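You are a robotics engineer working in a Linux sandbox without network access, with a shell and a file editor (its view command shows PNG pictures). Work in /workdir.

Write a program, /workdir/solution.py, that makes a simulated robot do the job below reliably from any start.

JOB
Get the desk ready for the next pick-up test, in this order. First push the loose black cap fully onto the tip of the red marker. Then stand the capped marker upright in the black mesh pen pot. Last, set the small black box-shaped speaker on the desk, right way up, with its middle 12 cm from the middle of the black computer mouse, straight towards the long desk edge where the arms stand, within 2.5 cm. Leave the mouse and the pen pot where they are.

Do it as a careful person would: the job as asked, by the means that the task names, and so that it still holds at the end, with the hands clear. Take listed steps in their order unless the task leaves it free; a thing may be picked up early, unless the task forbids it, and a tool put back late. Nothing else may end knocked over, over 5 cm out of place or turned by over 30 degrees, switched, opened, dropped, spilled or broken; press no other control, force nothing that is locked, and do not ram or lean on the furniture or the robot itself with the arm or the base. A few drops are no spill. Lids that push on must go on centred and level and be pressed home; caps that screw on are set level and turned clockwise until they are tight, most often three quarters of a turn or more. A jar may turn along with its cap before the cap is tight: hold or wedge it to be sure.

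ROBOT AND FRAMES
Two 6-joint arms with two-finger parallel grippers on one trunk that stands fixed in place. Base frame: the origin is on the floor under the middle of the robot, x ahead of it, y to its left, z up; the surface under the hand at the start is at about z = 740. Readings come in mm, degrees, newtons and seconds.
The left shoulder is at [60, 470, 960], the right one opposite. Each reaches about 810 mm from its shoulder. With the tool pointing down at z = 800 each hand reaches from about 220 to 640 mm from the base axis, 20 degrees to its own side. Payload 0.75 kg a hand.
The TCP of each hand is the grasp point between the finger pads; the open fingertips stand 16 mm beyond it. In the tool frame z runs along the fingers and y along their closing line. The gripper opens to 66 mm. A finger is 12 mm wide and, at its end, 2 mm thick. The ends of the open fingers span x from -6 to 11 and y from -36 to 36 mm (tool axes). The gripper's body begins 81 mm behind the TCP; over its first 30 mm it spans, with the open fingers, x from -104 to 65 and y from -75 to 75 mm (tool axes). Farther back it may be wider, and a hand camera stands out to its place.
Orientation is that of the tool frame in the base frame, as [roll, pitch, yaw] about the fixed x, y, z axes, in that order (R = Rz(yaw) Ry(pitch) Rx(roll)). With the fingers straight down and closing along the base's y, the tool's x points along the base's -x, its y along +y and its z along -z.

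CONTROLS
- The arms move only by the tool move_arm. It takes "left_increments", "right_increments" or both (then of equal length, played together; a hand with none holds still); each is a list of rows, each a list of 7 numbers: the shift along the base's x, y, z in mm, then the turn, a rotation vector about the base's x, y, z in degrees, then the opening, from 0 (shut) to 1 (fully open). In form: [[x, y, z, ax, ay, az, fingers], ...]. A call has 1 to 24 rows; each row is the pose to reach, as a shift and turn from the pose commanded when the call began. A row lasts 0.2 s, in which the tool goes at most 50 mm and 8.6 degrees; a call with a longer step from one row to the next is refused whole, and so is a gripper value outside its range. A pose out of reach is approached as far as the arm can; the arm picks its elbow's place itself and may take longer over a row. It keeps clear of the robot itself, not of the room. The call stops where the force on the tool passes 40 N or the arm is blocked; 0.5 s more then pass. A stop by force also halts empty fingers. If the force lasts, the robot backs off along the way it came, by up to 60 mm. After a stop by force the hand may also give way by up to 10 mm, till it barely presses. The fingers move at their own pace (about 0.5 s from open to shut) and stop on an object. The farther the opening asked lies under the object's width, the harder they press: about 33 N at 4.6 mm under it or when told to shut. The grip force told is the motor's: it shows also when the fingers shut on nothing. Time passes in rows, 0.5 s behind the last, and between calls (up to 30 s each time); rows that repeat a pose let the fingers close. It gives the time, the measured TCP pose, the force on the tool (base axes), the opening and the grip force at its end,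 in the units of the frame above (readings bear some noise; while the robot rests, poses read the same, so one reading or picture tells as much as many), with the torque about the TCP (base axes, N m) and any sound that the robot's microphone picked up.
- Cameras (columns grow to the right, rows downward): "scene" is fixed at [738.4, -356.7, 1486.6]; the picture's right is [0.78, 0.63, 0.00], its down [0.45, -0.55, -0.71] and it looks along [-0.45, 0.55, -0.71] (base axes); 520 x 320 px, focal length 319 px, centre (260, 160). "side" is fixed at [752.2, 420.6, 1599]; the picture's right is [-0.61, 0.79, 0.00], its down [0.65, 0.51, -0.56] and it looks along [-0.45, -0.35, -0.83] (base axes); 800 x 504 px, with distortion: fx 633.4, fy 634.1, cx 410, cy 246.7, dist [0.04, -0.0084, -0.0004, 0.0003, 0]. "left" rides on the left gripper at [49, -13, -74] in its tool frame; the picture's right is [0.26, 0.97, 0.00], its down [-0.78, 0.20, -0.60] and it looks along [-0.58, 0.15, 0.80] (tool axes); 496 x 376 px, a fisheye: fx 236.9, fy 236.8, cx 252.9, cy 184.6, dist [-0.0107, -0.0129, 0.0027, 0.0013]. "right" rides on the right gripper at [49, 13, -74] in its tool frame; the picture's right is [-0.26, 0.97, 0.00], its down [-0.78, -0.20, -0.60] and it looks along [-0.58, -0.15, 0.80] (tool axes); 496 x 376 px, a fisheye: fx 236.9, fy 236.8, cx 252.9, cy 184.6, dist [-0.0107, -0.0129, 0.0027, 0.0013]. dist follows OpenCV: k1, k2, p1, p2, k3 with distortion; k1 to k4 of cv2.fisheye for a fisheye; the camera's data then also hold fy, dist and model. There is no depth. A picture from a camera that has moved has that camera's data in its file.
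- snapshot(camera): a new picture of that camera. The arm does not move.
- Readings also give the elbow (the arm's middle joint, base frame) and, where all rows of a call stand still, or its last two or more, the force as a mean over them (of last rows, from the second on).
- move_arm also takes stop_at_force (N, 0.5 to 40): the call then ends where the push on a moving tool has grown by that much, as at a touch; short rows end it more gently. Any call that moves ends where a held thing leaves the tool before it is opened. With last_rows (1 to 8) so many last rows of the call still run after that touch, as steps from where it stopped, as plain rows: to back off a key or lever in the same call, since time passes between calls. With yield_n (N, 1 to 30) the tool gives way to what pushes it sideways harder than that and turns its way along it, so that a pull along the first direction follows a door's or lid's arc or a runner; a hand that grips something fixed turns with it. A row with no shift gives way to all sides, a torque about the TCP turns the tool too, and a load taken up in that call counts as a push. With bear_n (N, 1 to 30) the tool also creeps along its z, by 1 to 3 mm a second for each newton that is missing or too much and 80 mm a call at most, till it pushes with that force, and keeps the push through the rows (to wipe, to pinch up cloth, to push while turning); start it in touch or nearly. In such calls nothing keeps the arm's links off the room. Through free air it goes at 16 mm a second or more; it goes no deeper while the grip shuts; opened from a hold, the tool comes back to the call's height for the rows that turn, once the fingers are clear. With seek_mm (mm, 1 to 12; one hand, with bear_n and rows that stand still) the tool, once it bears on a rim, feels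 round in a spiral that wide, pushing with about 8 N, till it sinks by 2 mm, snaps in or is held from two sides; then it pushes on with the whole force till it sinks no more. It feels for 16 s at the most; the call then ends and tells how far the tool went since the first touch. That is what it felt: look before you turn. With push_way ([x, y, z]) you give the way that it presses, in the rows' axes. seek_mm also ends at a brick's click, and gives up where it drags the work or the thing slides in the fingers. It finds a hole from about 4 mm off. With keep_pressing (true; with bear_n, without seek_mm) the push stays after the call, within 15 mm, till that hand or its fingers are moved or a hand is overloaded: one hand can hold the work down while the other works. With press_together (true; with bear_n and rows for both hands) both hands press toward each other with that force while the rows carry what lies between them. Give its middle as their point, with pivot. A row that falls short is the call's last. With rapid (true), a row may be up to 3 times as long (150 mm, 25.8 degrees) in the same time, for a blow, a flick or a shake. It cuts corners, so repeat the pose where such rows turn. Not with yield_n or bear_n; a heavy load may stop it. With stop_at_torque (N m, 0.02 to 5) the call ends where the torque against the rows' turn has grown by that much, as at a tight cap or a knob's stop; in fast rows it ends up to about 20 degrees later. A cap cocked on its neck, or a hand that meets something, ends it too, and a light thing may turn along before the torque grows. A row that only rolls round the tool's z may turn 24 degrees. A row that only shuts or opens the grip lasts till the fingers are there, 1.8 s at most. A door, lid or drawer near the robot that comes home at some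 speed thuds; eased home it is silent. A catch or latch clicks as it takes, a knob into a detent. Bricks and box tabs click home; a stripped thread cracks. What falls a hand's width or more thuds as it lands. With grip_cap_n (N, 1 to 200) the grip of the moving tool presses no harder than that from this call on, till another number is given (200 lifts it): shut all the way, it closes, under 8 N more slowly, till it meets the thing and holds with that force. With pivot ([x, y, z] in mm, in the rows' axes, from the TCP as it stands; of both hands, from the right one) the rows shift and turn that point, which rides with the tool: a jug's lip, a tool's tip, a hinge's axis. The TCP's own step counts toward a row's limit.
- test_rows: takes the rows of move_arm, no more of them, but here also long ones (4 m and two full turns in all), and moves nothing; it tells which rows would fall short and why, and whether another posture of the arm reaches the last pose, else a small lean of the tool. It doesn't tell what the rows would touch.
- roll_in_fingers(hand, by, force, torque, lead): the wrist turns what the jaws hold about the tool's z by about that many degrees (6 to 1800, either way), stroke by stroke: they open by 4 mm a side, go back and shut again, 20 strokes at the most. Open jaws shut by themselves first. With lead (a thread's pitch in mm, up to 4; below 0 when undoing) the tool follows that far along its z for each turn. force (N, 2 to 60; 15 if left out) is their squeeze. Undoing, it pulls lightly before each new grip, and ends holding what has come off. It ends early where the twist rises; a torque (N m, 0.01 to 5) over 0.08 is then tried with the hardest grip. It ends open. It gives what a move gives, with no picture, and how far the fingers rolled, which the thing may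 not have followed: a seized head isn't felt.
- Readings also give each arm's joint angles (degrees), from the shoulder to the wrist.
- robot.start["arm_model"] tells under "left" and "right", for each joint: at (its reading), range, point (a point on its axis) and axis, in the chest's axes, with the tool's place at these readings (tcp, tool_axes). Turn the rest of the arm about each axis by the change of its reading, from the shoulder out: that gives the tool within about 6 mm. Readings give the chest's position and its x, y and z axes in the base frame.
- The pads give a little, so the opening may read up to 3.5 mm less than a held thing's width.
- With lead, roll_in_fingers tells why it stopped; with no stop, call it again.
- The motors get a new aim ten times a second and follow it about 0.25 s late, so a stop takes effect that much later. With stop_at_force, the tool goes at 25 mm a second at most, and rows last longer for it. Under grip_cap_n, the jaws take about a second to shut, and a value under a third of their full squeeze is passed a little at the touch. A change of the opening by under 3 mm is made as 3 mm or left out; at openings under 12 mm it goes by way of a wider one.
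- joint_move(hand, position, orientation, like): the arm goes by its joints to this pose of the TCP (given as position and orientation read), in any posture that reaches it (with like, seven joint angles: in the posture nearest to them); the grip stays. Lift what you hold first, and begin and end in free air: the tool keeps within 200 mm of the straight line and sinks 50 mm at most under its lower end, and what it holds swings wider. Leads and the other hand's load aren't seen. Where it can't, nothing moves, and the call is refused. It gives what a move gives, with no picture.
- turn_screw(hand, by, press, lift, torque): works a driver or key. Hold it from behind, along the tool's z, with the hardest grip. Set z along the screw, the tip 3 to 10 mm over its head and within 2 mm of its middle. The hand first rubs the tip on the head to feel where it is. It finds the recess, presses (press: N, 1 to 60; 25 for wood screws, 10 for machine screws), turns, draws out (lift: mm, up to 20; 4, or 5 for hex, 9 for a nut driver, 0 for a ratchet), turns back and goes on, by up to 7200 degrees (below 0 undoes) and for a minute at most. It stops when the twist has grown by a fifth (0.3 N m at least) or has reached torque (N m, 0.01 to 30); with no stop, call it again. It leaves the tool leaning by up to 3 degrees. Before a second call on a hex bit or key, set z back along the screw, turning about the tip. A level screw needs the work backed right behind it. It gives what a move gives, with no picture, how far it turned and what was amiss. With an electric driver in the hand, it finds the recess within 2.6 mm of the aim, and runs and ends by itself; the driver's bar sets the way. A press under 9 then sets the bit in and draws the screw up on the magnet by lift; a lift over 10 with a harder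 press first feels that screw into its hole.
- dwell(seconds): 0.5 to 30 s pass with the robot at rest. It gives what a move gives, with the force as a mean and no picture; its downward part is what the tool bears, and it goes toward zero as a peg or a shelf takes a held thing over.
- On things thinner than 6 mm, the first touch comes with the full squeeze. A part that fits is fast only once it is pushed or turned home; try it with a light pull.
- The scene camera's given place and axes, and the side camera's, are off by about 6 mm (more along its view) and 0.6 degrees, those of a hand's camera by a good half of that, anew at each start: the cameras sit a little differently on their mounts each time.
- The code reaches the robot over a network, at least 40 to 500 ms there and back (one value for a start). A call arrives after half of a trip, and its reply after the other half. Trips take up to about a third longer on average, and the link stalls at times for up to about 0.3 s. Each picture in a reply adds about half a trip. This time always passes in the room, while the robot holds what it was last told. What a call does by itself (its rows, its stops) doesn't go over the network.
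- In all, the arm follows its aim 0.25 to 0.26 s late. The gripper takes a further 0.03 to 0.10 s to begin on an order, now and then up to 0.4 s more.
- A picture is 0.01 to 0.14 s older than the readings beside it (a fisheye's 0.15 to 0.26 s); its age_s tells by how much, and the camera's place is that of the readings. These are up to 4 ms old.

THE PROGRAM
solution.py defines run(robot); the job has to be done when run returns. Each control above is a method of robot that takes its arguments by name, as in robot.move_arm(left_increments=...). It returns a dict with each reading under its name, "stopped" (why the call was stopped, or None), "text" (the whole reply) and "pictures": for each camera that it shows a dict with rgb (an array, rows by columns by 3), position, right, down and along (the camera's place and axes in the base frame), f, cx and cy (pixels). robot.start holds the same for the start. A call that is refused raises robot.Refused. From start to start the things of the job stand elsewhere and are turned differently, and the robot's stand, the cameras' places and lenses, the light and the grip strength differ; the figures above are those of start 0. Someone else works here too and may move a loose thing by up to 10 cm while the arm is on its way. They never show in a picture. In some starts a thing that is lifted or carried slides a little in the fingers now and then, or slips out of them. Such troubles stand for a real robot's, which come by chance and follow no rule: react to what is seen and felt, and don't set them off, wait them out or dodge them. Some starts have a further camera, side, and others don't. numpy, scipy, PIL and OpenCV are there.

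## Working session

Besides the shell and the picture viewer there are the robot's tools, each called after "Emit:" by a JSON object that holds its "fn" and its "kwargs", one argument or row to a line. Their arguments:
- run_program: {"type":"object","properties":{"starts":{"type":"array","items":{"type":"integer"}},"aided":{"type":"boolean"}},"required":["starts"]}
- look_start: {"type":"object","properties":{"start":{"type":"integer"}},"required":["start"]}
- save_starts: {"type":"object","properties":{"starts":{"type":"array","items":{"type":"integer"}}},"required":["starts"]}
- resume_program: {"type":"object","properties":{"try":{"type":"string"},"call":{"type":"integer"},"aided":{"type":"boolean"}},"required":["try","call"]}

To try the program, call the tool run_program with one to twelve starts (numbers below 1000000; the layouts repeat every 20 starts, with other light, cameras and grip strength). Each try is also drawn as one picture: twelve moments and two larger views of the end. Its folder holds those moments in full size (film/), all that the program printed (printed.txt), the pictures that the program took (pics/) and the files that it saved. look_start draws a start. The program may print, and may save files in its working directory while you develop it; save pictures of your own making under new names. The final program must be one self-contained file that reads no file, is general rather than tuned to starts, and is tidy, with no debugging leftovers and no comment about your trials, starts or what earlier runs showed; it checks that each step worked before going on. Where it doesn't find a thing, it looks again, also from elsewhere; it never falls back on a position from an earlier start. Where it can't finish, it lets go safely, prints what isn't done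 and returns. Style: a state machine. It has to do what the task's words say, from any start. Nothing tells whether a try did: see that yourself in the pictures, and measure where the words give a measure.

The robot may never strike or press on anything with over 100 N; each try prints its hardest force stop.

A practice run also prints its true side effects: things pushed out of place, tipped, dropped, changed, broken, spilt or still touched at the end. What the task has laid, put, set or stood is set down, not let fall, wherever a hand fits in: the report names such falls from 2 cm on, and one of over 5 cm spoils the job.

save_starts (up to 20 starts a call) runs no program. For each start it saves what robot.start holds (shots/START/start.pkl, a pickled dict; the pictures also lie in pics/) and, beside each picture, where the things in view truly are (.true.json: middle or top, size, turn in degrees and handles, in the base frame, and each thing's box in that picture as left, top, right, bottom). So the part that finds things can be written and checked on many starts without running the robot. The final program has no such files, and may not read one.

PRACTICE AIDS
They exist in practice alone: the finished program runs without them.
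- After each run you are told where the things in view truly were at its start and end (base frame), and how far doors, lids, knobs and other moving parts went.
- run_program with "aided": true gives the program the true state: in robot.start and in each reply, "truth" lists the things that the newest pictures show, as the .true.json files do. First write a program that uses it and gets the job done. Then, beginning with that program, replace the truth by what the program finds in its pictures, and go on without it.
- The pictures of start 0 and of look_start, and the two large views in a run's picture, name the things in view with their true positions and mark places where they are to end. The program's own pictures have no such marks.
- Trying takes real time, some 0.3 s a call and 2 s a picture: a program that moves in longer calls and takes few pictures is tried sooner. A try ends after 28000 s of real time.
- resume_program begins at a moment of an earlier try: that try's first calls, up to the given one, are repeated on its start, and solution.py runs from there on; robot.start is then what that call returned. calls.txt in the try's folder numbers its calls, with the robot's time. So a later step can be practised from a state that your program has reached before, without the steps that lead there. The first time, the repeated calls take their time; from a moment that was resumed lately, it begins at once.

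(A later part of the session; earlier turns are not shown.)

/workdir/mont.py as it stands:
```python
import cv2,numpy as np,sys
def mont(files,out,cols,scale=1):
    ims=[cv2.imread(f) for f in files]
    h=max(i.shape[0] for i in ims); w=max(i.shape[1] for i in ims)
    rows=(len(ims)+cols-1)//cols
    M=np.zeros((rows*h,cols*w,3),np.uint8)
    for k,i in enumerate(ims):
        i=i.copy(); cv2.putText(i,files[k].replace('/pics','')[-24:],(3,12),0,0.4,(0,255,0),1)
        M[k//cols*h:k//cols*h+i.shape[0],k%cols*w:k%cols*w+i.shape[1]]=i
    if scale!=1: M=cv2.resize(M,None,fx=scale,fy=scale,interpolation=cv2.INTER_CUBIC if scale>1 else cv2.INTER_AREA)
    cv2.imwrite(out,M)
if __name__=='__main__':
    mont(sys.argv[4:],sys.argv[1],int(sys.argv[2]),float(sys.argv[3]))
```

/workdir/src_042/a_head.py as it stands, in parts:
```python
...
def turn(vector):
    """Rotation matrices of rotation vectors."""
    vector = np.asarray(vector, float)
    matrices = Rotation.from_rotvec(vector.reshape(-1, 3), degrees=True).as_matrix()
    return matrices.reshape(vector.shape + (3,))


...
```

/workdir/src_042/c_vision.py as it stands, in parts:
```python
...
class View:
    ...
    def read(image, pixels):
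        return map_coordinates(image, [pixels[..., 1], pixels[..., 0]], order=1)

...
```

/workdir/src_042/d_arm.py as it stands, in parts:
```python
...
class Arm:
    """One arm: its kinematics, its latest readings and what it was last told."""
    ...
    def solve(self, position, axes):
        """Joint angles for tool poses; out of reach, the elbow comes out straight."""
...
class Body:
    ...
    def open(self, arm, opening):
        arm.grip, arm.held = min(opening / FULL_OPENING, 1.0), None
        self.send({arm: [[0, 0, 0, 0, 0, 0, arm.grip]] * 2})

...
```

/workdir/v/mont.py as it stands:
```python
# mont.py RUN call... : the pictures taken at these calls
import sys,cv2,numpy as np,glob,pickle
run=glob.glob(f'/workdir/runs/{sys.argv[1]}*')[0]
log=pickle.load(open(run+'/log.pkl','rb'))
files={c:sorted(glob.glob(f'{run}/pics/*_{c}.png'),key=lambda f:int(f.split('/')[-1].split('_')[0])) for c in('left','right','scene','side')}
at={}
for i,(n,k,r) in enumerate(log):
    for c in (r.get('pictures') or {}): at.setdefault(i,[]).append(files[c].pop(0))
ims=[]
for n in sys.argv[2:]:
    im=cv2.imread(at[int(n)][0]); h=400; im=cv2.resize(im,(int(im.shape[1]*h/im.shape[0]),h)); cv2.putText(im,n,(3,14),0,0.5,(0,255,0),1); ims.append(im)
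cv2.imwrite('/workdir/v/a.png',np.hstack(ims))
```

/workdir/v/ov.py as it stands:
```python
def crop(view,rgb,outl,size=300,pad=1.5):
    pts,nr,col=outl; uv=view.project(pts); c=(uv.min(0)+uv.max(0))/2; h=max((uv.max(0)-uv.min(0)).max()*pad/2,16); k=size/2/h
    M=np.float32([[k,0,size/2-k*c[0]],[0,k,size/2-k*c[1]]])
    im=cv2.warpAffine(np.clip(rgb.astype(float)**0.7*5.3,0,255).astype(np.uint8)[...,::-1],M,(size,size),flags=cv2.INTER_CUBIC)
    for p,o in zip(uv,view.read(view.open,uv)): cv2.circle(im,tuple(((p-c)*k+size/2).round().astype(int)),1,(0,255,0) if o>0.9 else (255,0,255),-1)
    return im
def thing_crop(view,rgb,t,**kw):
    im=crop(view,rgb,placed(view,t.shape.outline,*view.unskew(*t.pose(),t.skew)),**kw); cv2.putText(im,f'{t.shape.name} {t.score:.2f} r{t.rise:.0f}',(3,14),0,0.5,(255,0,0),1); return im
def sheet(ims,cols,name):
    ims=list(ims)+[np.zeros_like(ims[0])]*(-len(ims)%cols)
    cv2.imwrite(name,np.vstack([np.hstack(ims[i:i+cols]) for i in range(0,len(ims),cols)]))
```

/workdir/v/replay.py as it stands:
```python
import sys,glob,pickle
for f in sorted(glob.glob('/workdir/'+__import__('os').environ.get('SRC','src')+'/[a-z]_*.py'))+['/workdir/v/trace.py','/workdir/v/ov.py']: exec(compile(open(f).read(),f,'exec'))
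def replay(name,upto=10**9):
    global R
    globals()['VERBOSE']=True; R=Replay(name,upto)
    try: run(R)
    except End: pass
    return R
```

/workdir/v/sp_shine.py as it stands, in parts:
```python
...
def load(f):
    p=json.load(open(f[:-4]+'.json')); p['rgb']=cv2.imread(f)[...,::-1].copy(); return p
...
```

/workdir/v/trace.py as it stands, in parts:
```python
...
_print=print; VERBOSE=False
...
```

```bash
cd /workdir && cat > v/raw.py <<'E'
# raw.py RUN FROM TO: readings and commanded pose per call, without replay
exec(open('v/replay.py').read())
L=pickle.load(open(glob.glob(f'runs/{sys.argv[1]}*')[0]+'/log.pkl','rb')); a,b=map(int,sys.argv[2:4])
arms=[Arm(h,L[0][2]) for h in('left','right')]; cmd={m:(m.position,m.axes) for m in arms}
for i,(n,k,r) in enumerate(L[:b+1]):
    if n!='move_arm': continue
    for m in arms:
        m.read(r); rows=k.get(m.name+'_increments')
        if rows:
            x=np.array(rows[-1]); cmd[m]=cmd[m][0]+x[:3],turn(x[3:6])@cmd[m][1]
            note=[str(v)[-60:] for q,v in r.items() if 'reach' in q or 'leant' in q]+['STOP']*bool(r['stopped'])
            if note: cmd[m]=m.position,m.axes
            if i>=a: _print(i,m.name[0],len(rows),m.position,'q',m.joints,'lag',m.solve(*cmd[m])-m.joints,'F',m.force,m.opening,*note)
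E
python3 v/raw.py 042_start68 190 209; python3 v/raw.py 042_start63 183 216; python3 v/mont.py 042_start68 193 197 207
```

```text
190 l 24 [480.4 -73.7 878.2] q [-52.5  47.6  61.8   2.   25.1  -3. ] lag [-0.5 -1.2 -1.5  3.1 -0.2 -3.1] F [-4.5, 5.6, -4.8] 33.1
191 l 24 [ 384.6 -153.2  827.1] q [-65.4  55.7  57.9  29.9  21.2 -42. ] lag [-0.4  0.8 -1.5  1.6  1.  -1.7] F [0.7, -4.4, 4.5] 33.1
192 l 2 [ 378.9 -147.   794.1] q [-65.7  58.1  58.6  31.   20.9 -43.5] lag [-0.1  1.  -2.1  0.5  1.3 -0.3] F [1.2, -3.5, 3.1] 33.1
198 l 10 [ 382.5 -137.4  780.6] q [ -66.8   58.3   69.5  107.5   17.5 -120.5] lag [-0.3  0.4 -1.5 -3.9  1.   3.8] F [4.3, -5.2, 0.7] 33.1
199 l 2 [ 377.9 -135.   774.1] q [ -67.    58.3   69.9  103.3   16.9 -116.5] lag [-0.3 -1.6 -1.3 -4.1  0.6  4. ] F [5.8, -12.7, -11.7] 33.1
200 l 2 [ 377.2 -135.3  776.9] q [ -67.    57.8   70.1  102.5   16.6 -115.3] lag [-0.3 -1.8 -1.3 -3.4  0.8  2.9] F [6.7, -13.5, -14.4] 33.1
201 l 2 [ 378.2 -135.9  780.6] q [ -67.3   57.7   70.3  105.3   17.9 -118.9] lag [-0.3 -1.7 -1.5 -3.7  0.9  3.7] F [8.3, -16.4, -13.4] 33.1
202 l 2 [ 379.2 -136.7  781.3] q [ -67.    57.7   70.   105.    17.1 -118.4] lag [-0.   0.7 -2.5 -4.7  0.4  4.8] F [-6.8, 12.2, 9.2] 33.1
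203 l 3 [ 380.1 -137.2  779.9] q [ -66.9   58.1   69.7  105.9   17.2 -119.2] lag [-0.1  0.9 -2.4 -4.2  0.4  4.3] F [-7.9, 11.5, 9.6] 33.1
204 l 2 [ 379.  -136.1  779.9] q [ -67.    57.7   69.8  102.5   16.8 -115.3] lag [-0.4 -1.9 -1.2 -3.2  0.6  2.8] F [6.6, -12.4, -13.3] 33.1
205 l 2 [ 378.8 -136.1  780.4] q [ -67.    57.7   69.8  101.9   16.8 -115. ] lag [-0.3 -1.8 -1.2 -2.6  0.6  2.5] F [5.8, -10.2, -11.2] 46.4
206 l 3 [ 379.1 -137.7  796.4] q [ -67.    55.8   70.1   97.2   16.4 -109.9] lag [-0.3 -2.1 -0.7 -2.3  0.7  2. ] F [5.9, -13.5, -13.1] 46.4
208 l 2 [ 377.8 -137.9  796.9] q [ -67.    55.6   70.4   98.1   16.1 -111. ] lag [-0.3 -1.9 -1.  -3.2  1.   3.1] F [6.6, -11.7, -11.8] 65.9
209 l 5 [ 347.7 -104.4  835.2] q [ -68.7   44.    86.1  110.2   18.6 -124.6] lag [-0.4 -1.8 -0.6 -2.2  1.1  1.8] F [7.4, -15.0, -9.6] 65.9
183 l 21 [632.1  98.8 768.5] q [-36.8  62.3  50.9  23.8  34.2 -37.9] lag [-0.2  1.6 -3.   0.6  2.2 -0.5] F [0.8, -2.8, 3.8] 65.5
184 l 5 [632.7  98.9 766.3] q [-37.   63.   50.1  25.2  34.9 -39.1] lag [-0.3  1.5 -3.7  0.2  2.   0. ] F [-18.0, 15.2, 5.9] 65.5
185 l 2 [637.   94.7 773.2] q [-36.8  63.   49.   23.9  34.4 -37.8] lag [-0.1  1.5 -4.2  0.5  2.1 -0.3] F [-21.8, 16.8, 4.9] 65.5
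186 l 2 [636.6  96.4 774.3] q [-36.8  63.   48.5  23.7  35.7 -37.7] lag [ 0.   1.5 -3.7 -0.   2.1  0.3] F [-24.5, 18.6, 6.0] 65.5
187 l 2 [636.3  97.4 771.1] q [-36.9  63.   49.2  24.8  34.9 -38.3] lag [-0.3  1.4 -2.8 -0.1  1.8  0.2] F [6.8, -4.1, 4.3] 65.5
188 l 17 [646.5  94.3 764.8] q [-36.3  67.   42.1  21.5  37.7 -34.7] lag [ 0.1  2.4 -4.6 -0.1  2.8  0.4] F [4.6, -4.0, 4.8] 65.5
189 l 5 [650.6  96.6 763.9] q [-36.   68.1  40.1  21.3  38.8 -33.8] lag [-0.1  2.2 -4.3  0.7  2.3 -0.6] F [-18.4, 14.1, 4.6] 65.5
190 l 2 [650.8  93.3 763.5] q [-36.5  68.4  39.8  23.3  38.4 -36.2] lag [-0.3  1.8 -4.   0.1  2.1 -0.1] F [3.5, -2.5, 3.4] 65.5
191 l 2 [649.2  94.4 763.6] q [-36.3  68.3  39.5  21.2  39.3 -34.2] lag [-0.1  1.9 -5.4  0.   2.9  0.1] F [-24.1, 17.0, 3.8] 65.5
192 l 2 [651.8  93.1 769.4] q [-36.4  68.4  38.4  21.8  40.  -34.5] lag [-0.3  1.8 -4.6  0.1  2.3 -0. ] F [-24.8, 20.9, 4.7] 65.5
193 l 5 [651.   93.5 762.8] q [-36.2  68.4  39.9  21.8  38.  -34.8] lag [-0.1  1.4 -3.4  0.1  2.2 -0. ] F [9.7, -8.3, 1.8] 65.5
194 l 2 [650.8  93.5 760.8] q [-36.2  68.6  39.8  21.7  37.9 -34.6] lag [-0.1  1.7 -3.5  0.4  2.  -0.4] F [-10.8, 6.9, 8.3] 65.5
195 l 2 [651.6  92.7 760.8] q [-36.3  68.9  39.4  22.1  37.9 -35. ] lag [-0.3  1.9 -3.3  0.1  1.8 -0.2] F [-26.8, 21.3, 11.3] 65.6
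196 l 3 [652.9  91.4 760.6] q [-36.3  69.1  39.2  22.2  37.3 -35. ] lag [-0.1  2.2 -3.4  0.2  2.1 -0.3] F [-5.5, 2.5, 10.1] 65.5
197 l 5 [651.3  91.7 760.6] q [-36.3  68.8  39.5  21.6  37.6 -33.9] lag [-0.1  1.1 -3.1  0.1  2.9 -0.7] F [18.5, -13.7, -1.6] 65.2
198 l 6 [653.3  97.7 759.9] q [-35.9  68.7  39.8  21.9  37.9 -34.2] lag [-0.5  1.2 -3.3 -0.3  2.5 -0.5] F [21.9, -15.2, 2.0] 44.3
199 l 13 [650.  101.7 773.2] q [-35.7  66.8  40.4  20.5  40.9 -33.3] lag [-0.2  0.2 -2.7  0.6  1.7 -0.5] F [4.8, -4.7, -1.4] 44.3
204 l 24 [653.6  99.3 792.9] q [-35.7  64.9  41.   20.5  40.6 -33.3] lag [0. 0. 0. 0. 0. 0.] F [2.3, -1.6, 3.8] 44.3 STOP
209 l 24 [656.1  97.3 810.3] q [-35.7  63.2  41.4  20.6  40.4 -33.7] lag [0. 0. 0. 0. 0. 0.] F [-7.0, 5.8, 4.5] 44.2 STOP
214 l 24 [651.5 172.  838. ] q [-27.7  52.8  53.2   4.5  44.5   0.5] lag [ 0.1 -1.4  0.4  0.6 -0.1 -0.4] F [8.0, -4.7, -1.1] 44.2
215 l 24 [591.1 282.1 815.8] q [-13.3  43.3  73.7 -22.8  52.   60.5] lag [ 0.1 -2.6  0.9  0.4 -0.7  0.3] F [24.1, -5.9, -7.1] 44.2
216 l 14 [496.5 351.4 782.8] q [  2.6  40.6  97.2 -52.8  60.3 127. ] lag [ 0.3  0.4  0.9 -0.2 -1.4  1.2] F [4.6, -0.4, 4.7] 44.2
```

View /workdir/v/a.png

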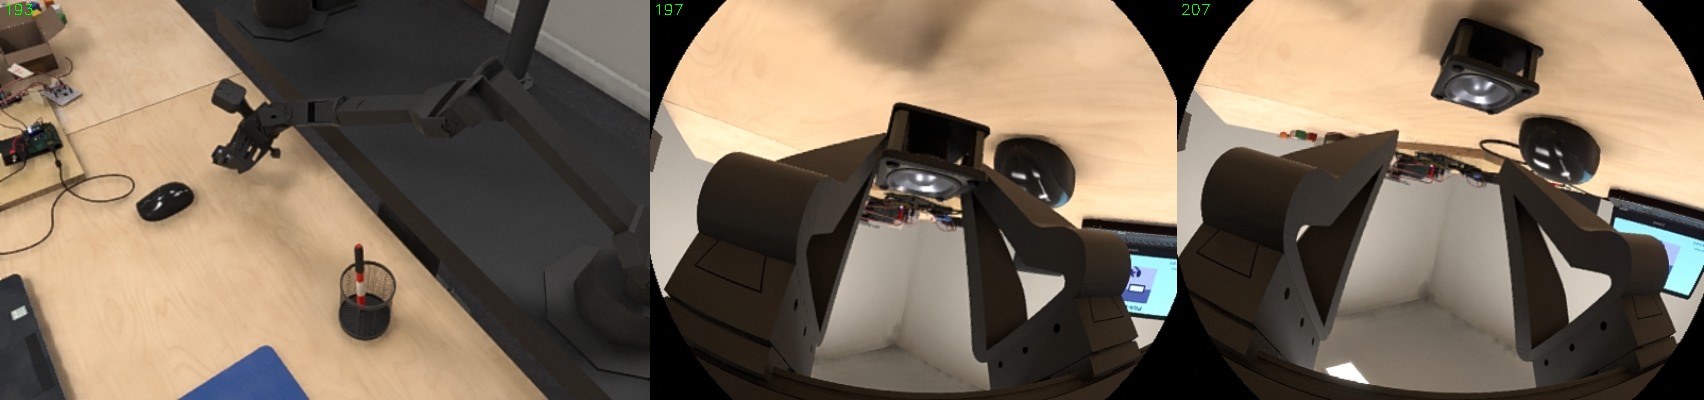

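```bash
cd /workdir && ls && wc -l src/*.py && cat mk.sh && cat v/ed.py && grep -n "def \|^class " src/d_arm.py
```

```text
crop.py
dev
keep_031.py
mk.sh
mont.py
pics
runs
shots
solution.py
src
src_027
src_035
src_041
src_042
start0
tabul.py
v
   72 src/a_head.py
  187 src/b_shapes.py
  199 src/c_vision.py
  364 src/d_arm.py
  192 src/e_eyes.py
  235 src/f_plan.py
  177 src/g_join.py
  424 src/h_job.py
 1850 total
#!/bin/bash
# mk.sh [final]
cd /workdir; cat src/[a-z]_*.py > solution.py; [ "$1" = final ] || cat v/trace.py >> solution.py; python3 -c "import ast;ast.parse(open('solution.py').read())"
def sub(f,a,b):
    f='/workdir/'+(f if '/' in f else __import__('glob').glob(f'/workdir/src/{f}_*.py')[0][9:])
    s=open(f).read(); assert a in s,(f,a); open(f,'w').write(s.replace(a,b,1))
def between(f,a,z,b):
    f='/workdir/'+(f if '/' in f else __import__('glob').glob(f'/workdir/src/{f}_*.py')[0][9:])
    s=open(f).read(); i=s.index(a); j=s.index(z,i+len(a)) if z else len(s); open(f,'w').write(s[:i]+b+s[j:])
11:def finger_spheres():
30:class Trouble(Exception):
35:class Held:
42:    def moved(self, values):
48:    def tool_pose(self, axes, origin):
53:    def fit_for_capping(self):
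59:    def spheres(self):
69:class Arm:
77:    def __init__(self, name, start):
91:    def read(self, reply):
97:    def restart(self):
101:    def links(self, joints):
111:    def solve(self, position, axes):
125:    def strain(joints):
134:    def eased(self, path):
151:    def jacobian(self, point):
157:    def solve_lightly(self, position, axes, lever):
167:    def lean_for(self, force, point):
172:    def spheres(self, joints=None, opening=None, loaded=True):
184:    def as_read(self, axes):
188:    def lookout(self, ahead, aside):
194:    def carried(self, axes, origin):
199:def gap_between(first, second):
206:def gap_to_room(spheres, things):
215:def crowding(gap):
220:class Body:
223:    def __init__(self, robot):
228:    def other(self, arm):
231:    def send(self, rows, ends=None):
251:    def command(self, targets):
270:    def follow(self, arm, path, free=True):
284:    def glide(self, arm, position, axes, step=25, free=True):
294:    def settle(self, arm, position, axes, within, lever=np.zeros(3)):
313:    def reach(self, arm, position, axes, within=1.3, step=25, lever=np.zeros(3)):
317:    def travel(self, arm, position, axes, things):
343:    def touch_down(self, arm, position, axes):
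352:    def rest(self):
356:    def open(self, arm, opening):
360:    def shut(self, arm):
```

```bash
cd /workdir && cat src/a_head.py src/d_arm.py
```

```text
"""Cap the red marker, stand it in the pen pot and set the speaker down before the mouse.

Lengths are in mm, angles in degrees and forces in N, in the base frame unless said otherwise.
"""
from collections import Counter
from copy import copy
from dataclasses import dataclass, field, replace

import cv2
import numpy as np
from scipy.ndimage import map_coordinates
from scipy.optimize import least_squares
from scipy.spatial.transform import Rotation

DESK = 740.0
WORK_AREA = np.array([[200.0, -400.0], [800.0, 460.0]])
X, Y, Z = np.eye(3)


# ---------------------------------------------------------------- geometry

def norm(v):
    return np.linalg.norm(v, axis=-1)


def unit(v):
    v = np.asarray(v, float)
    return v / (norm(v)[..., None] + 1e-12)


def dot(a, b):
    return (a * b).sum(-1)


def turn(vector):
    """Rotation matrices of rotation vectors."""
    vector = np.asarray(vector, float)
    matrices = Rotation.from_rotvec(vector.reshape(-1, 3), degrees=True).as_matrix()
    return matrices.reshape(vector.shape + (3,))


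def about(axis, angle):
    return turn(np.asarray(angle, float)[..., None] * axis)


def turn_vector(matrix):
    return Rotation.from_matrix(matrix).as_rotvec(degrees=True)


def apply(matrix, vector):
    return (matrix @ np.asarray(vector, float)[..., None])[..., 0]


def inverse(matrix):
    return np.swapaxes(matrix, -1, -2)


def frame(x, y):
    """Axes with the given x and with y as near to the given one as it can be."""
    x, y = np.broadcast_arrays(unit(x), y)
    y = unit(y - x * dot(x, y)[..., None])
    return np.stack([x, y, np.cross(x, y)], -1)


def grid(*ranges):
    return np.stack(np.meshgrid(*ranges, indexing='ij'), -1).reshape(-1, len(ranges)).astype(float)


def wrap(angle, period=360):
    return (angle + period / 2) % period - period / 2


# ---------------------------------------------------------------- arms

FULL_OPENING = 66.0
PLATFORM_EDGE, PLATFORM_TOP = 190.0, 860.0
PAD = np.array([2.5, 0, 0])     # middle line of the finger pads, in the tool's axes
FINGERTIP = 16.4
HAND_CAMERA = np.array([49.0, 0, -74])
FIRST_GAP = 30.0                # between the tip and the cap where the hands meet


def finger_spheres():
    """Spheres (x, y, z, radius) that fill one finger; y counts from its pad."""
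    spheres = []
    for z in (14, 9, 3, -4, -12, -21, -31, -42, -54, -66):
        low, high = -2.3 - 0.3 * (17 - z), 7.4 + 0.2 * (17 - z)
        thickness = min(1.5 + (0.42 if z > -25 else 0.66) * (17 - z), 44)
        radius = np.clip(thickness / 2, 2.5, 12)
        for x in np.linspace(low + radius, high - radius, 3 if z > 0 else 2):
            spheres += [(x, y, z, radius) for y in {radius, max(radius, thickness - radius)}]
    return np.array(spheres)


FINGER_SPHERES = finger_spheres()
HAND_SPHERES = np.array(
    [(x, y, -95, 22) for x in (-5, 15) for y in (-56, -28, 0, 28, 56)]
    + [(-80, 0, -108, 30), (-42, 0, -120, 20), (52, -14, -82, 19), (52, 14, -82, 19), (45, 0, -108, 22),
       (0, 0, -135, 36), (0, 0, -170, 38), (0, 0, -205, 40)], float)


class Trouble(Exception):
    """A step did not go as planned; the desk has to be looked at again."""


@dataclass(eq=False)
class Held:
    """A thing in the fingers: the axes and origin of its outline, in the tool's axes."""
    shape: Shape
    axes: np.ndarray
    origin: np.ndarray
    DOUBT = np.array([4, 0.6, 2.5, 5, 0.8])    # of the values that `moved` takes

    def moved(self, values):
        """Axes and origin after a shift (3 values) and a turn (2) between the pads, which close along y."""
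        ways = self.axes.T if abs(self.axes[1, 1]) > 0.5 else self.axes.T[[1, 0, 2]]
        twist, pads = turn(values[..., 3:5] @ ways[1:]), PAD + 10 * Z
        return twist @ self.axes, pads + apply(twist, self.origin - pads) + values[..., :3] @ ways

    def tool_pose(self, axes, origin):
        """Where the tool is when the thing has a pose."""
        axes = axes @ self.axes.T
        return origin - axes @ self.origin, axes

    def fit_for_capping(self):
        """Whether the marker or the cap still points out of the fingers, and is held at a good place."""
        behind = (self.origin - PAD - 12 * Z) @ self.axes[:, 0]
        least, most = (CAP_DEPTH + 6, 75) if self.shape is MARKER else (18, CAP_LENGTH - 3)
        return least < behind < most and self.axes[2, 0] > 0.2

    def spheres(self):
        if self.shape.name == 'speaker':
            centres, radius = grid([-0.5, 0.5], [-0.5, 0.5], [0, 1]) * np.subtract(self.shape.size, 20) + 10 * Z, 12
        else:
            front = CAP_LENGTH - CAP_DEPTH if self.shape is CAPPED else 0
            back = CAP_LENGTH if self.shape.name == 'cap' else MARKER_LENGTH
            centres, radius = grid(np.linspace(front - 5, 5 - back, int(back / 8)), [0], [0]), 7
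        return np.insert(centres @ self.axes.T + self.origin, 3, radius, axis=1)


class Arm:
    """One arm: its kinematics, its latest readings and what it was last told."""
    SLACK = np.array([0.15, 1.0, 0.42, 0.15, 0.18, 0.1])    # what friction holds back of each joint's command
    STIFFNESS = np.array([175, 180, 380, 68, 110, 30])      # N m per radian
    LIGHT = [0, 3, 4, 5]    # the joints of least friction
    ELBOW_OFFSET = 11.3
    STRETCHED = 64      # elbow reading under which the arm is nearly straight

    def __init__(self, name, start):
        model = start['arm_model'][name]
        points = np.array(model['point'])
        self.name, self.side = name, 1 if name == 'left' else -1
        self.shoulder = points[1] + start['chest position'][2] * Z
        self.upper, self.fore = norm(points[3] - points[1]), norm(points[5] - points[3])
        self.hand = norm(np.array(model['tcp']) - points[5])
        self.grip, self.held = 1.0, None
        self.skew = np.zeros(3)     # from the hand's axes as read to the true ones
        self.read(start)
        self.restart()
        axes, eye = camera_pose(start['pictures'][name])
        self.camera = self.axes.T @ axes, (eye - self.position) @ self.axes     # in the tool's axes

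    def read(self, reply):
        self.position = np.array(reply[self.name + '_position'], float)
        self.axes = Rotation.from_euler('xyz', reply[self.name + '_orientation'], degrees=True).as_matrix()
        self.opening, self.force = reply[self.name + '_opening'], reply[self.name + '_wrist_force']
        self.joints = self.solve(self.position, self.axes)

    def restart(self):
        """Take the measured pose as the commanded one."""
        self.command, self.sag, self.slack = self.joints, np.zeros(6), np.zeros(6)

    def links(self, joints):
        """Elbow, wrist, TCP and tool axes."""
        q = np.moveaxis(joints, -1, 0)
        swing = about(Z, q[0])
        forearm = swing @ about(Y, q[1] + q[2])
        axes = forearm @ about(Z, q[3]) @ about(Y, q[4]) @ about(Z, q[5])
        elbow = self.shoulder + self.upper * (swing @ about(Y, q[1] + self.ELBOW_OFFSET))[..., 2]
        wrist = elbow + self.fore * forearm[..., 2]
        return elbow, wrist, wrist + self.hand * axes[..., 2], axes

    def solve(self, position, axes):
        """Joint angles for tool poses; out of reach, the elbow comes out straight."""
        x, y, z = np.moveaxis(position - self.hand * axes[..., 2] - self.shoulder, -1, 0)
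        bend = np.arccos(np.clip((x * x + y * y + z * z - self.upper ** 2 - self.fore ** 2)
                                 / (2 * self.upper * self.fore), -1, 1))
        lean = np.arctan2(np.hypot(x, y), z) - np.arctan2(self.fore * np.sin(bend),
                                                          self.upper + self.fore * np.cos(bend))
        swing, lean, bend = np.degrees([np.arctan2(y, x), lean, bend])
        m = inverse(about(Z, swing) @ about(Y, lean + bend)) @ axes
        wrist = np.degrees([np.arctan2(m[..., 1, 2], m[..., 0, 2]), np.arccos(np.clip(m[..., 2, 2], -1, 1)),
                            np.arctan2(m[..., 2, 1], -m[..., 2, 0])])
        return np.stack([swing, lean - self.ELBOW_OFFSET, bend + self.ELBOW_OFFSET, *wrist], -1)

    @staticmethod
    def strain(joints):
        """How awkward postures are: under 1 is easy, infinite is not to be taken."""
        q = np.moveaxis(joints, -1, 0)
        cost = ((np.maximum(70 - q[2], 0) / 15) ** 2 + (np.maximum(q[2] - 130, 0) / 12) ** 2
                + (q[3] / 120) ** 4 + ((q[4] - 70) / 45) ** 4 + (q[5] / 155) ** 6)
        allowed = ((q[1] > -90) & (q[1] < 68) & (q[2] > 30) & (q[2] < 160) & (abs(q[3]) < 160)
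                   & (q[4] > 14) & (q[4] < 121) & (abs(q[5]) < 166))
        return np.where(allowed, cost, np.inf)

    def eased(self, path):
        """The path, stepped wherever the shoulder and elbow of a stretched arm would turn against each other.

        Their friction would then read as a force that stops the arm; the one that raises the hand goes first.
        """
        points, nudge = [], np.array([0, 0.05, 0.05, 0, 0, 0])
        for start, end in zip([self.joints, *path], path):
            change = end - start
            if change[1] * change[2] >= 0 or min(start[2], end[2]) > self.STRETCHED:
                points.append(end)
                continue
            stairs = np.linspace(start, end, int(abs(change[2]) / 4) + 2)
            for a, b in zip(stairs, stairs[1:]):
                top = np.where(nudge, np.minimum(a, b), (a + b) / 2)
                points += [a - nudge, top - 2 * nudge, top - nudge, b]
        return points

    def jacobian(self, point):
        """Shift of a point that rides with the tool (mm), and turn (degrees), per degree of each joint."""
        _, _, positions, axes = self.links(self.joints + 0.01 * np.vstack([np.zeros(6), np.eye(6)]))
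        points = positions + apply(axes, (point - positions[0]) @ axes[0])
        return np.hstack([points[1:] - points[0], turn_vector(axes[1:] @ axes[0].T)]).T / 0.01

    def solve_lightly(self, position, axes, lever):
        """Joint angles that take a point of the tool where it is in a near pose, by the light joints alone."""
        weights, joints = np.repeat([1, 0.25], 3), self.joints.copy()
        slopes = self.jacobian(self.position + self.axes @ lever)[:, self.LIGHT] * weights[:, None]
        for _ in range(3):
            _, _, now, now_axes = self.links(joints)
            error = np.append(position - now + (axes - now_axes) @ lever, turn_vector(axes @ now_axes.T))
            joints[self.LIGHT] += np.linalg.lstsq(slopes, error * weights, rcond=0.003)[0]
        return joints

    def lean_for(self, force, point):
        """How far the joints must be told beyond where they are, to push with a force at a point."""
        torques = np.degrees(self.jacobian(point)[:3]).T @ force / 1000
        return np.degrees(torques / self.STIFFNESS)

    def spheres(self, joints=None, opening=None, loaded=True):
        """Centres and radii of spheres that fill the fingers, the hand, the arm and what it holds."""
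        elbow, wrist, position, axes = self.links(self.joints if joints is None else joints)
        finger = FINGER_SPHERES + [0, (self.opening if opening is None else opening) / 2, 0, 0]
        load = [self.held.spheres()] if self.held and loaded else []
        local = np.vstack([finger, finger * [1, -1, 1, 1], *load, HAND_SPHERES])
        steps = np.linspace(0, 1, 7)[1:, None]
        centres = [local[:, :3] @ inverse(axes) + position[..., None, :],
                   wrist[..., None, :] + steps * (elbow - wrist)[..., None, :],
                   elbow[..., None, :] + steps * (self.shoulder - elbow)[..., None, :]]
        return np.concatenate(centres, -2), np.append(local[:, 3], np.full(12, 42))

    def as_read(self, axes):
        """The axes to be read when the hand truly has the given ones."""
        return turn(-self.skew) @ axes

    def lookout(self, ahead, aside):
        """A pose from which the hand's camera looks down on a point of the desk, `aside` to its own side."""
        target = np.array([ahead, self.side * aside, self.shoulder[2]])
        outward = unit(target - self.shoulder)
        return target - 200 * outward + (DESK + 260 - target[2]) * Z, frame(-outward, np.cross(Z, outward))

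    def carried(self, axes, origin):
        """A pose in the tool's axes, in the base frame as read."""
        return self.axes @ axes, self.position + apply(self.axes, origin)


def gap_between(first, second):
    """The least gap between two sets of spheres; of the many small ones, every third is taken."""
    (a, a_radii), (b, b_radii) = [(centres[..., keep, :], radii[keep]) for centres, radii in (first, second)
                                  for keep in [(radii > 15) | (np.arange(len(radii)) % 3 == 0)]]
    return (norm(a[..., :, None, :] - b[..., None, :, :]) - a_radii[:, None] - b_radii).min((-1, -2))


def gap_to_room(spheres, things):
    """The least gap from spheres to the things and the robot's platform, and from the large ones to the desk."""
    centres, radii = spheres
    platform = np.maximum(centres[..., 0] - PLATFORM_EDGE, centres[..., 2] - PLATFORM_TOP)
    gaps = [platform[..., :-6] - radii[:-6], (centres[..., 2] - DESK - radii)[..., radii > 15]]
    gaps += [thing.distance(centres) - radii for thing in things]
    return np.min([gap.min(-1) for gap in gaps], axis=0)


def crowding(gap):
    """What a gap to the surroundings costs."""
    return np.where(gap > 3, (np.maximum(24 - gap, 0) / 8) ** 2, np.inf)


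class Body:
    """Moves the arms, making up for their joints' friction and sag."""

    def __init__(self, robot):
        self.robot = robot
        self.arms = [Arm(name, robot.start) for name in ('left', 'right')]
        self.heard, self.moves = '', 0

    def other(self, arm):
        return self.arms[arm is self.arms[0]]

    def send(self, rows, ends=None):
        """One call, with the joint commands it ends at; raises Trouble where it is stopped or a held thing is gone."""
        arguments = {arm.name + '_increments': np.asarray(table, float).tolist() for arm, table in rows.items()}
        reply = self.robot.move_arm(**arguments)
        self.moves += 1
        self.heard += str(reply.get('heard') or '')
        trouble = reply['stopped']
        for arm in self.arms:
            arm.read(reply)
            arm.command = (ends or {}).get(arm, arm.command)
            if arm in rows and reply['stopped']:
                arm.restart()
            elif any(key.startswith(f'{arm.name} hand out of reach') for key in reply):
                arm.command = arm.joints + arm.sag + arm.slack      # the robot has cut the command short
            if arm.held and arm.opening < 0.45 * arm.held.shape.size[1]:
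                trouble = f'the {arm.held.shape.name} has slipped out of the {arm.name} hand'
                arm.held = None
        if trouble:
            raise Trouble(trouble)

    def command(self, targets):
        """Send joint commands, one list for each arm and all equally long, in rows short enough."""
        tables = {arm: np.vstack([arm.command, joints]) for arm, joints in targets.items()}
        cuts = 1
        for arm, table in tables.items():
            _, _, positions, axes = arm.links(table)
            cuts = np.maximum(cuts, np.ceil(np.maximum(norm(np.diff(positions, axis=0)) / 44,
                                                       norm(turn_vector(axes[1:] @ inverse(axes[:-1]))) / 7.8)))
        tables = {arm: np.vstack([np.linspace(a, b, int(cut) + 1)[1:] for a, b, cut in zip(table, table[1:], cuts)])
                  for arm, table in tables.items()}
        for first in range(0, int(cuts.sum()), 24):
            rows, ends = {}, {}
            for arm, table in tables.items():
                _, _, positions, axes = arm.links(np.vstack([arm.command, table[first:first + 24]]))
                rows[arm] = np.insert(np.hstack([positions[1:] - positions[0], turn_vector(axes[1:] @ axes[0].T)]),
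                                      6, arm.grip, axis=1)
                ends[arm] = table[first:first + 24][-1]
            self.send(rows, ends)

    def follow(self, arm, path, free=True):
        """Take the joints along a path; in free air, learn from where they end how the arm sags."""
        start, slacks = arm.joints, [arm.slack]
        path = np.vstack([*arm.eased(path), path[-1]])
        for step in np.diff(np.vstack([start, path]), axis=0):
            slacks.append(np.where(abs(step) > 0.02, np.sign(step) * arm.SLACK, slacks[-1]))
        self.command({arm: path + arm.sag + slacks[1:]})
        lag = arm.command - arm.joints
        arm.slack = np.where(abs(arm.joints - start) > 0.12, slacks[-1], np.clip(lag - arm.sag, -arm.SLACK, arm.SLACK))
        if free and arm.force[2] > 18:
            raise Trouble(f'something is under the {arm.name} hand')
        if free:
            arm.sag = lag - arm.slack

    def glide(self, arm, position, axes, step=25, free=True):
        """Move the tool in a straight line."""
        twist = turn_vector(axes @ arm.axes.T)
        count = int(max(norm(position - arm.position) / step, norm(twist) / 6)) + 1
        parts = np.linspace(0, 1, count + 1)[1:, None]
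        path = arm.solve(arm.position + parts * (position - arm.position), turn(parts * twist) @ arm.axes)
        if abs(np.diff(np.vstack([arm.joints, path]), axis=0)).max() > 60:
            raise Trouble(f'the {arm.name} wrist cannot follow a straight move')
        self.follow(arm, path, free)

    def settle(self, arm, position, axes, within, lever=np.zeros(3)):
        """Correct what is left, at a point of the tool, with the joints of least friction if they will do."""
        weights = np.array([1, 1, 1, 0.8, 0.8, 0.8])
        for _ in range(4):
            point = arm.position + arm.axes @ lever
            error = np.append(position + axes @ lever - point, turn_vector(axes @ arm.axes.T))
            if norm(error[:3]) < within and norm(error[3:]) < max(within, 1):
                return
            slopes = arm.jacobian(point)
            for used in ([0, 3, 4, 5], [0, 2, 3, 4, 5], [0, 1, 2, 3, 4, 5]):
                step = np.zeros(6)
                step[used] = np.linalg.lstsq(slopes[:, used] * weights[:, None], error * weights, rcond=None)[0]
                rest = error - slopes @ step
                if norm(rest[:3]) < 0.6 * within and norm(rest[3:]) < 0.7:
                    break
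            if norm(error[:3]) > 30 or abs(step).max() > 15:
                raise Trouble(f'the {arm.name} hand does not get to its place')
            self.follow(arm, [arm.joints + step])

    def reach(self, arm, position, axes, within=1.3, step=25, lever=np.zeros(3)):
        self.glide(arm, position, axes, step)
        self.settle(arm, position, axes, within, lever)

    def travel(self, arm, position, axes, things):
        """Go by the joints to a pose, lifting the hand on the way as far as the things need it."""
        goal = arm.solve(position, axes)
        other = self.other(arm).spheres()
        best = None
        for lift, fold in sorted(grid((0, 4, 8, 13, 20, 32, 45), (0, -12, 15, -25, 30)), key=norm):
            raised = np.array([0, -lift, fold, 0, 0, 0])
            corners = [arm.joints, arm.joints + raised, goal + raised, goal] if raised.any() else [arm.joints, goal]
            if fold and not all(45 < corner[2] < 150 for corner in corners[1:3]):
                continue
            path = np.vstack([np.linspace(a, b, int(np.max(abs(b - a) / [3, 3, 4, 6, 6, 7])) + 2)[1:]
                              for a, b in zip(corners, corners[1:])])
            spheres = arm.spheres(np.vstack([arm.joints, path]), max(arm.opening, arm.grip * FULL_OPENING))
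            gaps = np.min([gap_to_room(spheres, things), gap_between(spheres, other),
                           (spheres[0][..., 2] - spheres[1] - DESK).min(-1)], axis=0)
            steps = np.arange(len(gaps))
            needed = np.minimum(35, np.minimum(gaps[0] + 3 * steps, gaps[-1] + 3 * steps[::-1]) - 4)
            spare = (gaps - needed).min()
            if best is None or spare > best[0]:
                best = spare, path
            if spare >= 0:
                break
        if best[0] < -22:
            raise Trouble(f'there is no free way for the {arm.name} hand')
        self.follow(arm, best[1])

    def touch_down(self, arm, position, axes):
        """Lower the tool lightly past a pose till the desk bears it; gives the height at which it does."""
        for depth in np.arange(position[2] - arm.position[2] + 5, 19, 4):
            self.glide(arm, position - depth * Z, axes, step=6, free=False)
            short = arm.position[2] - (position[2] - depth)
            if short > np.clip(6 - depth / 2, 3, 6) and (arm.force[2] > 6.5 or short > 14 or depth > 5):
                return arm.position[2]
        raise Trouble(f'the {arm.name} hand has not met the desk')

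    def rest(self):
        """Let the joints stop creeping, and read them anew."""
        self.send({arm: [[0, 0, 0, 0, 0, 0, arm.grip]] for arm in self.arms})

    def open(self, arm, opening):
        arm.grip, arm.held = min(opening / FULL_OPENING, 1.0), None
        self.send({arm: [[0, 0, 0, 0, 0, 0, arm.grip]] * 2})

    def shut(self, arm):
        arm.grip = 0.0
        self.send({arm: np.zeros((6, 7))})
```

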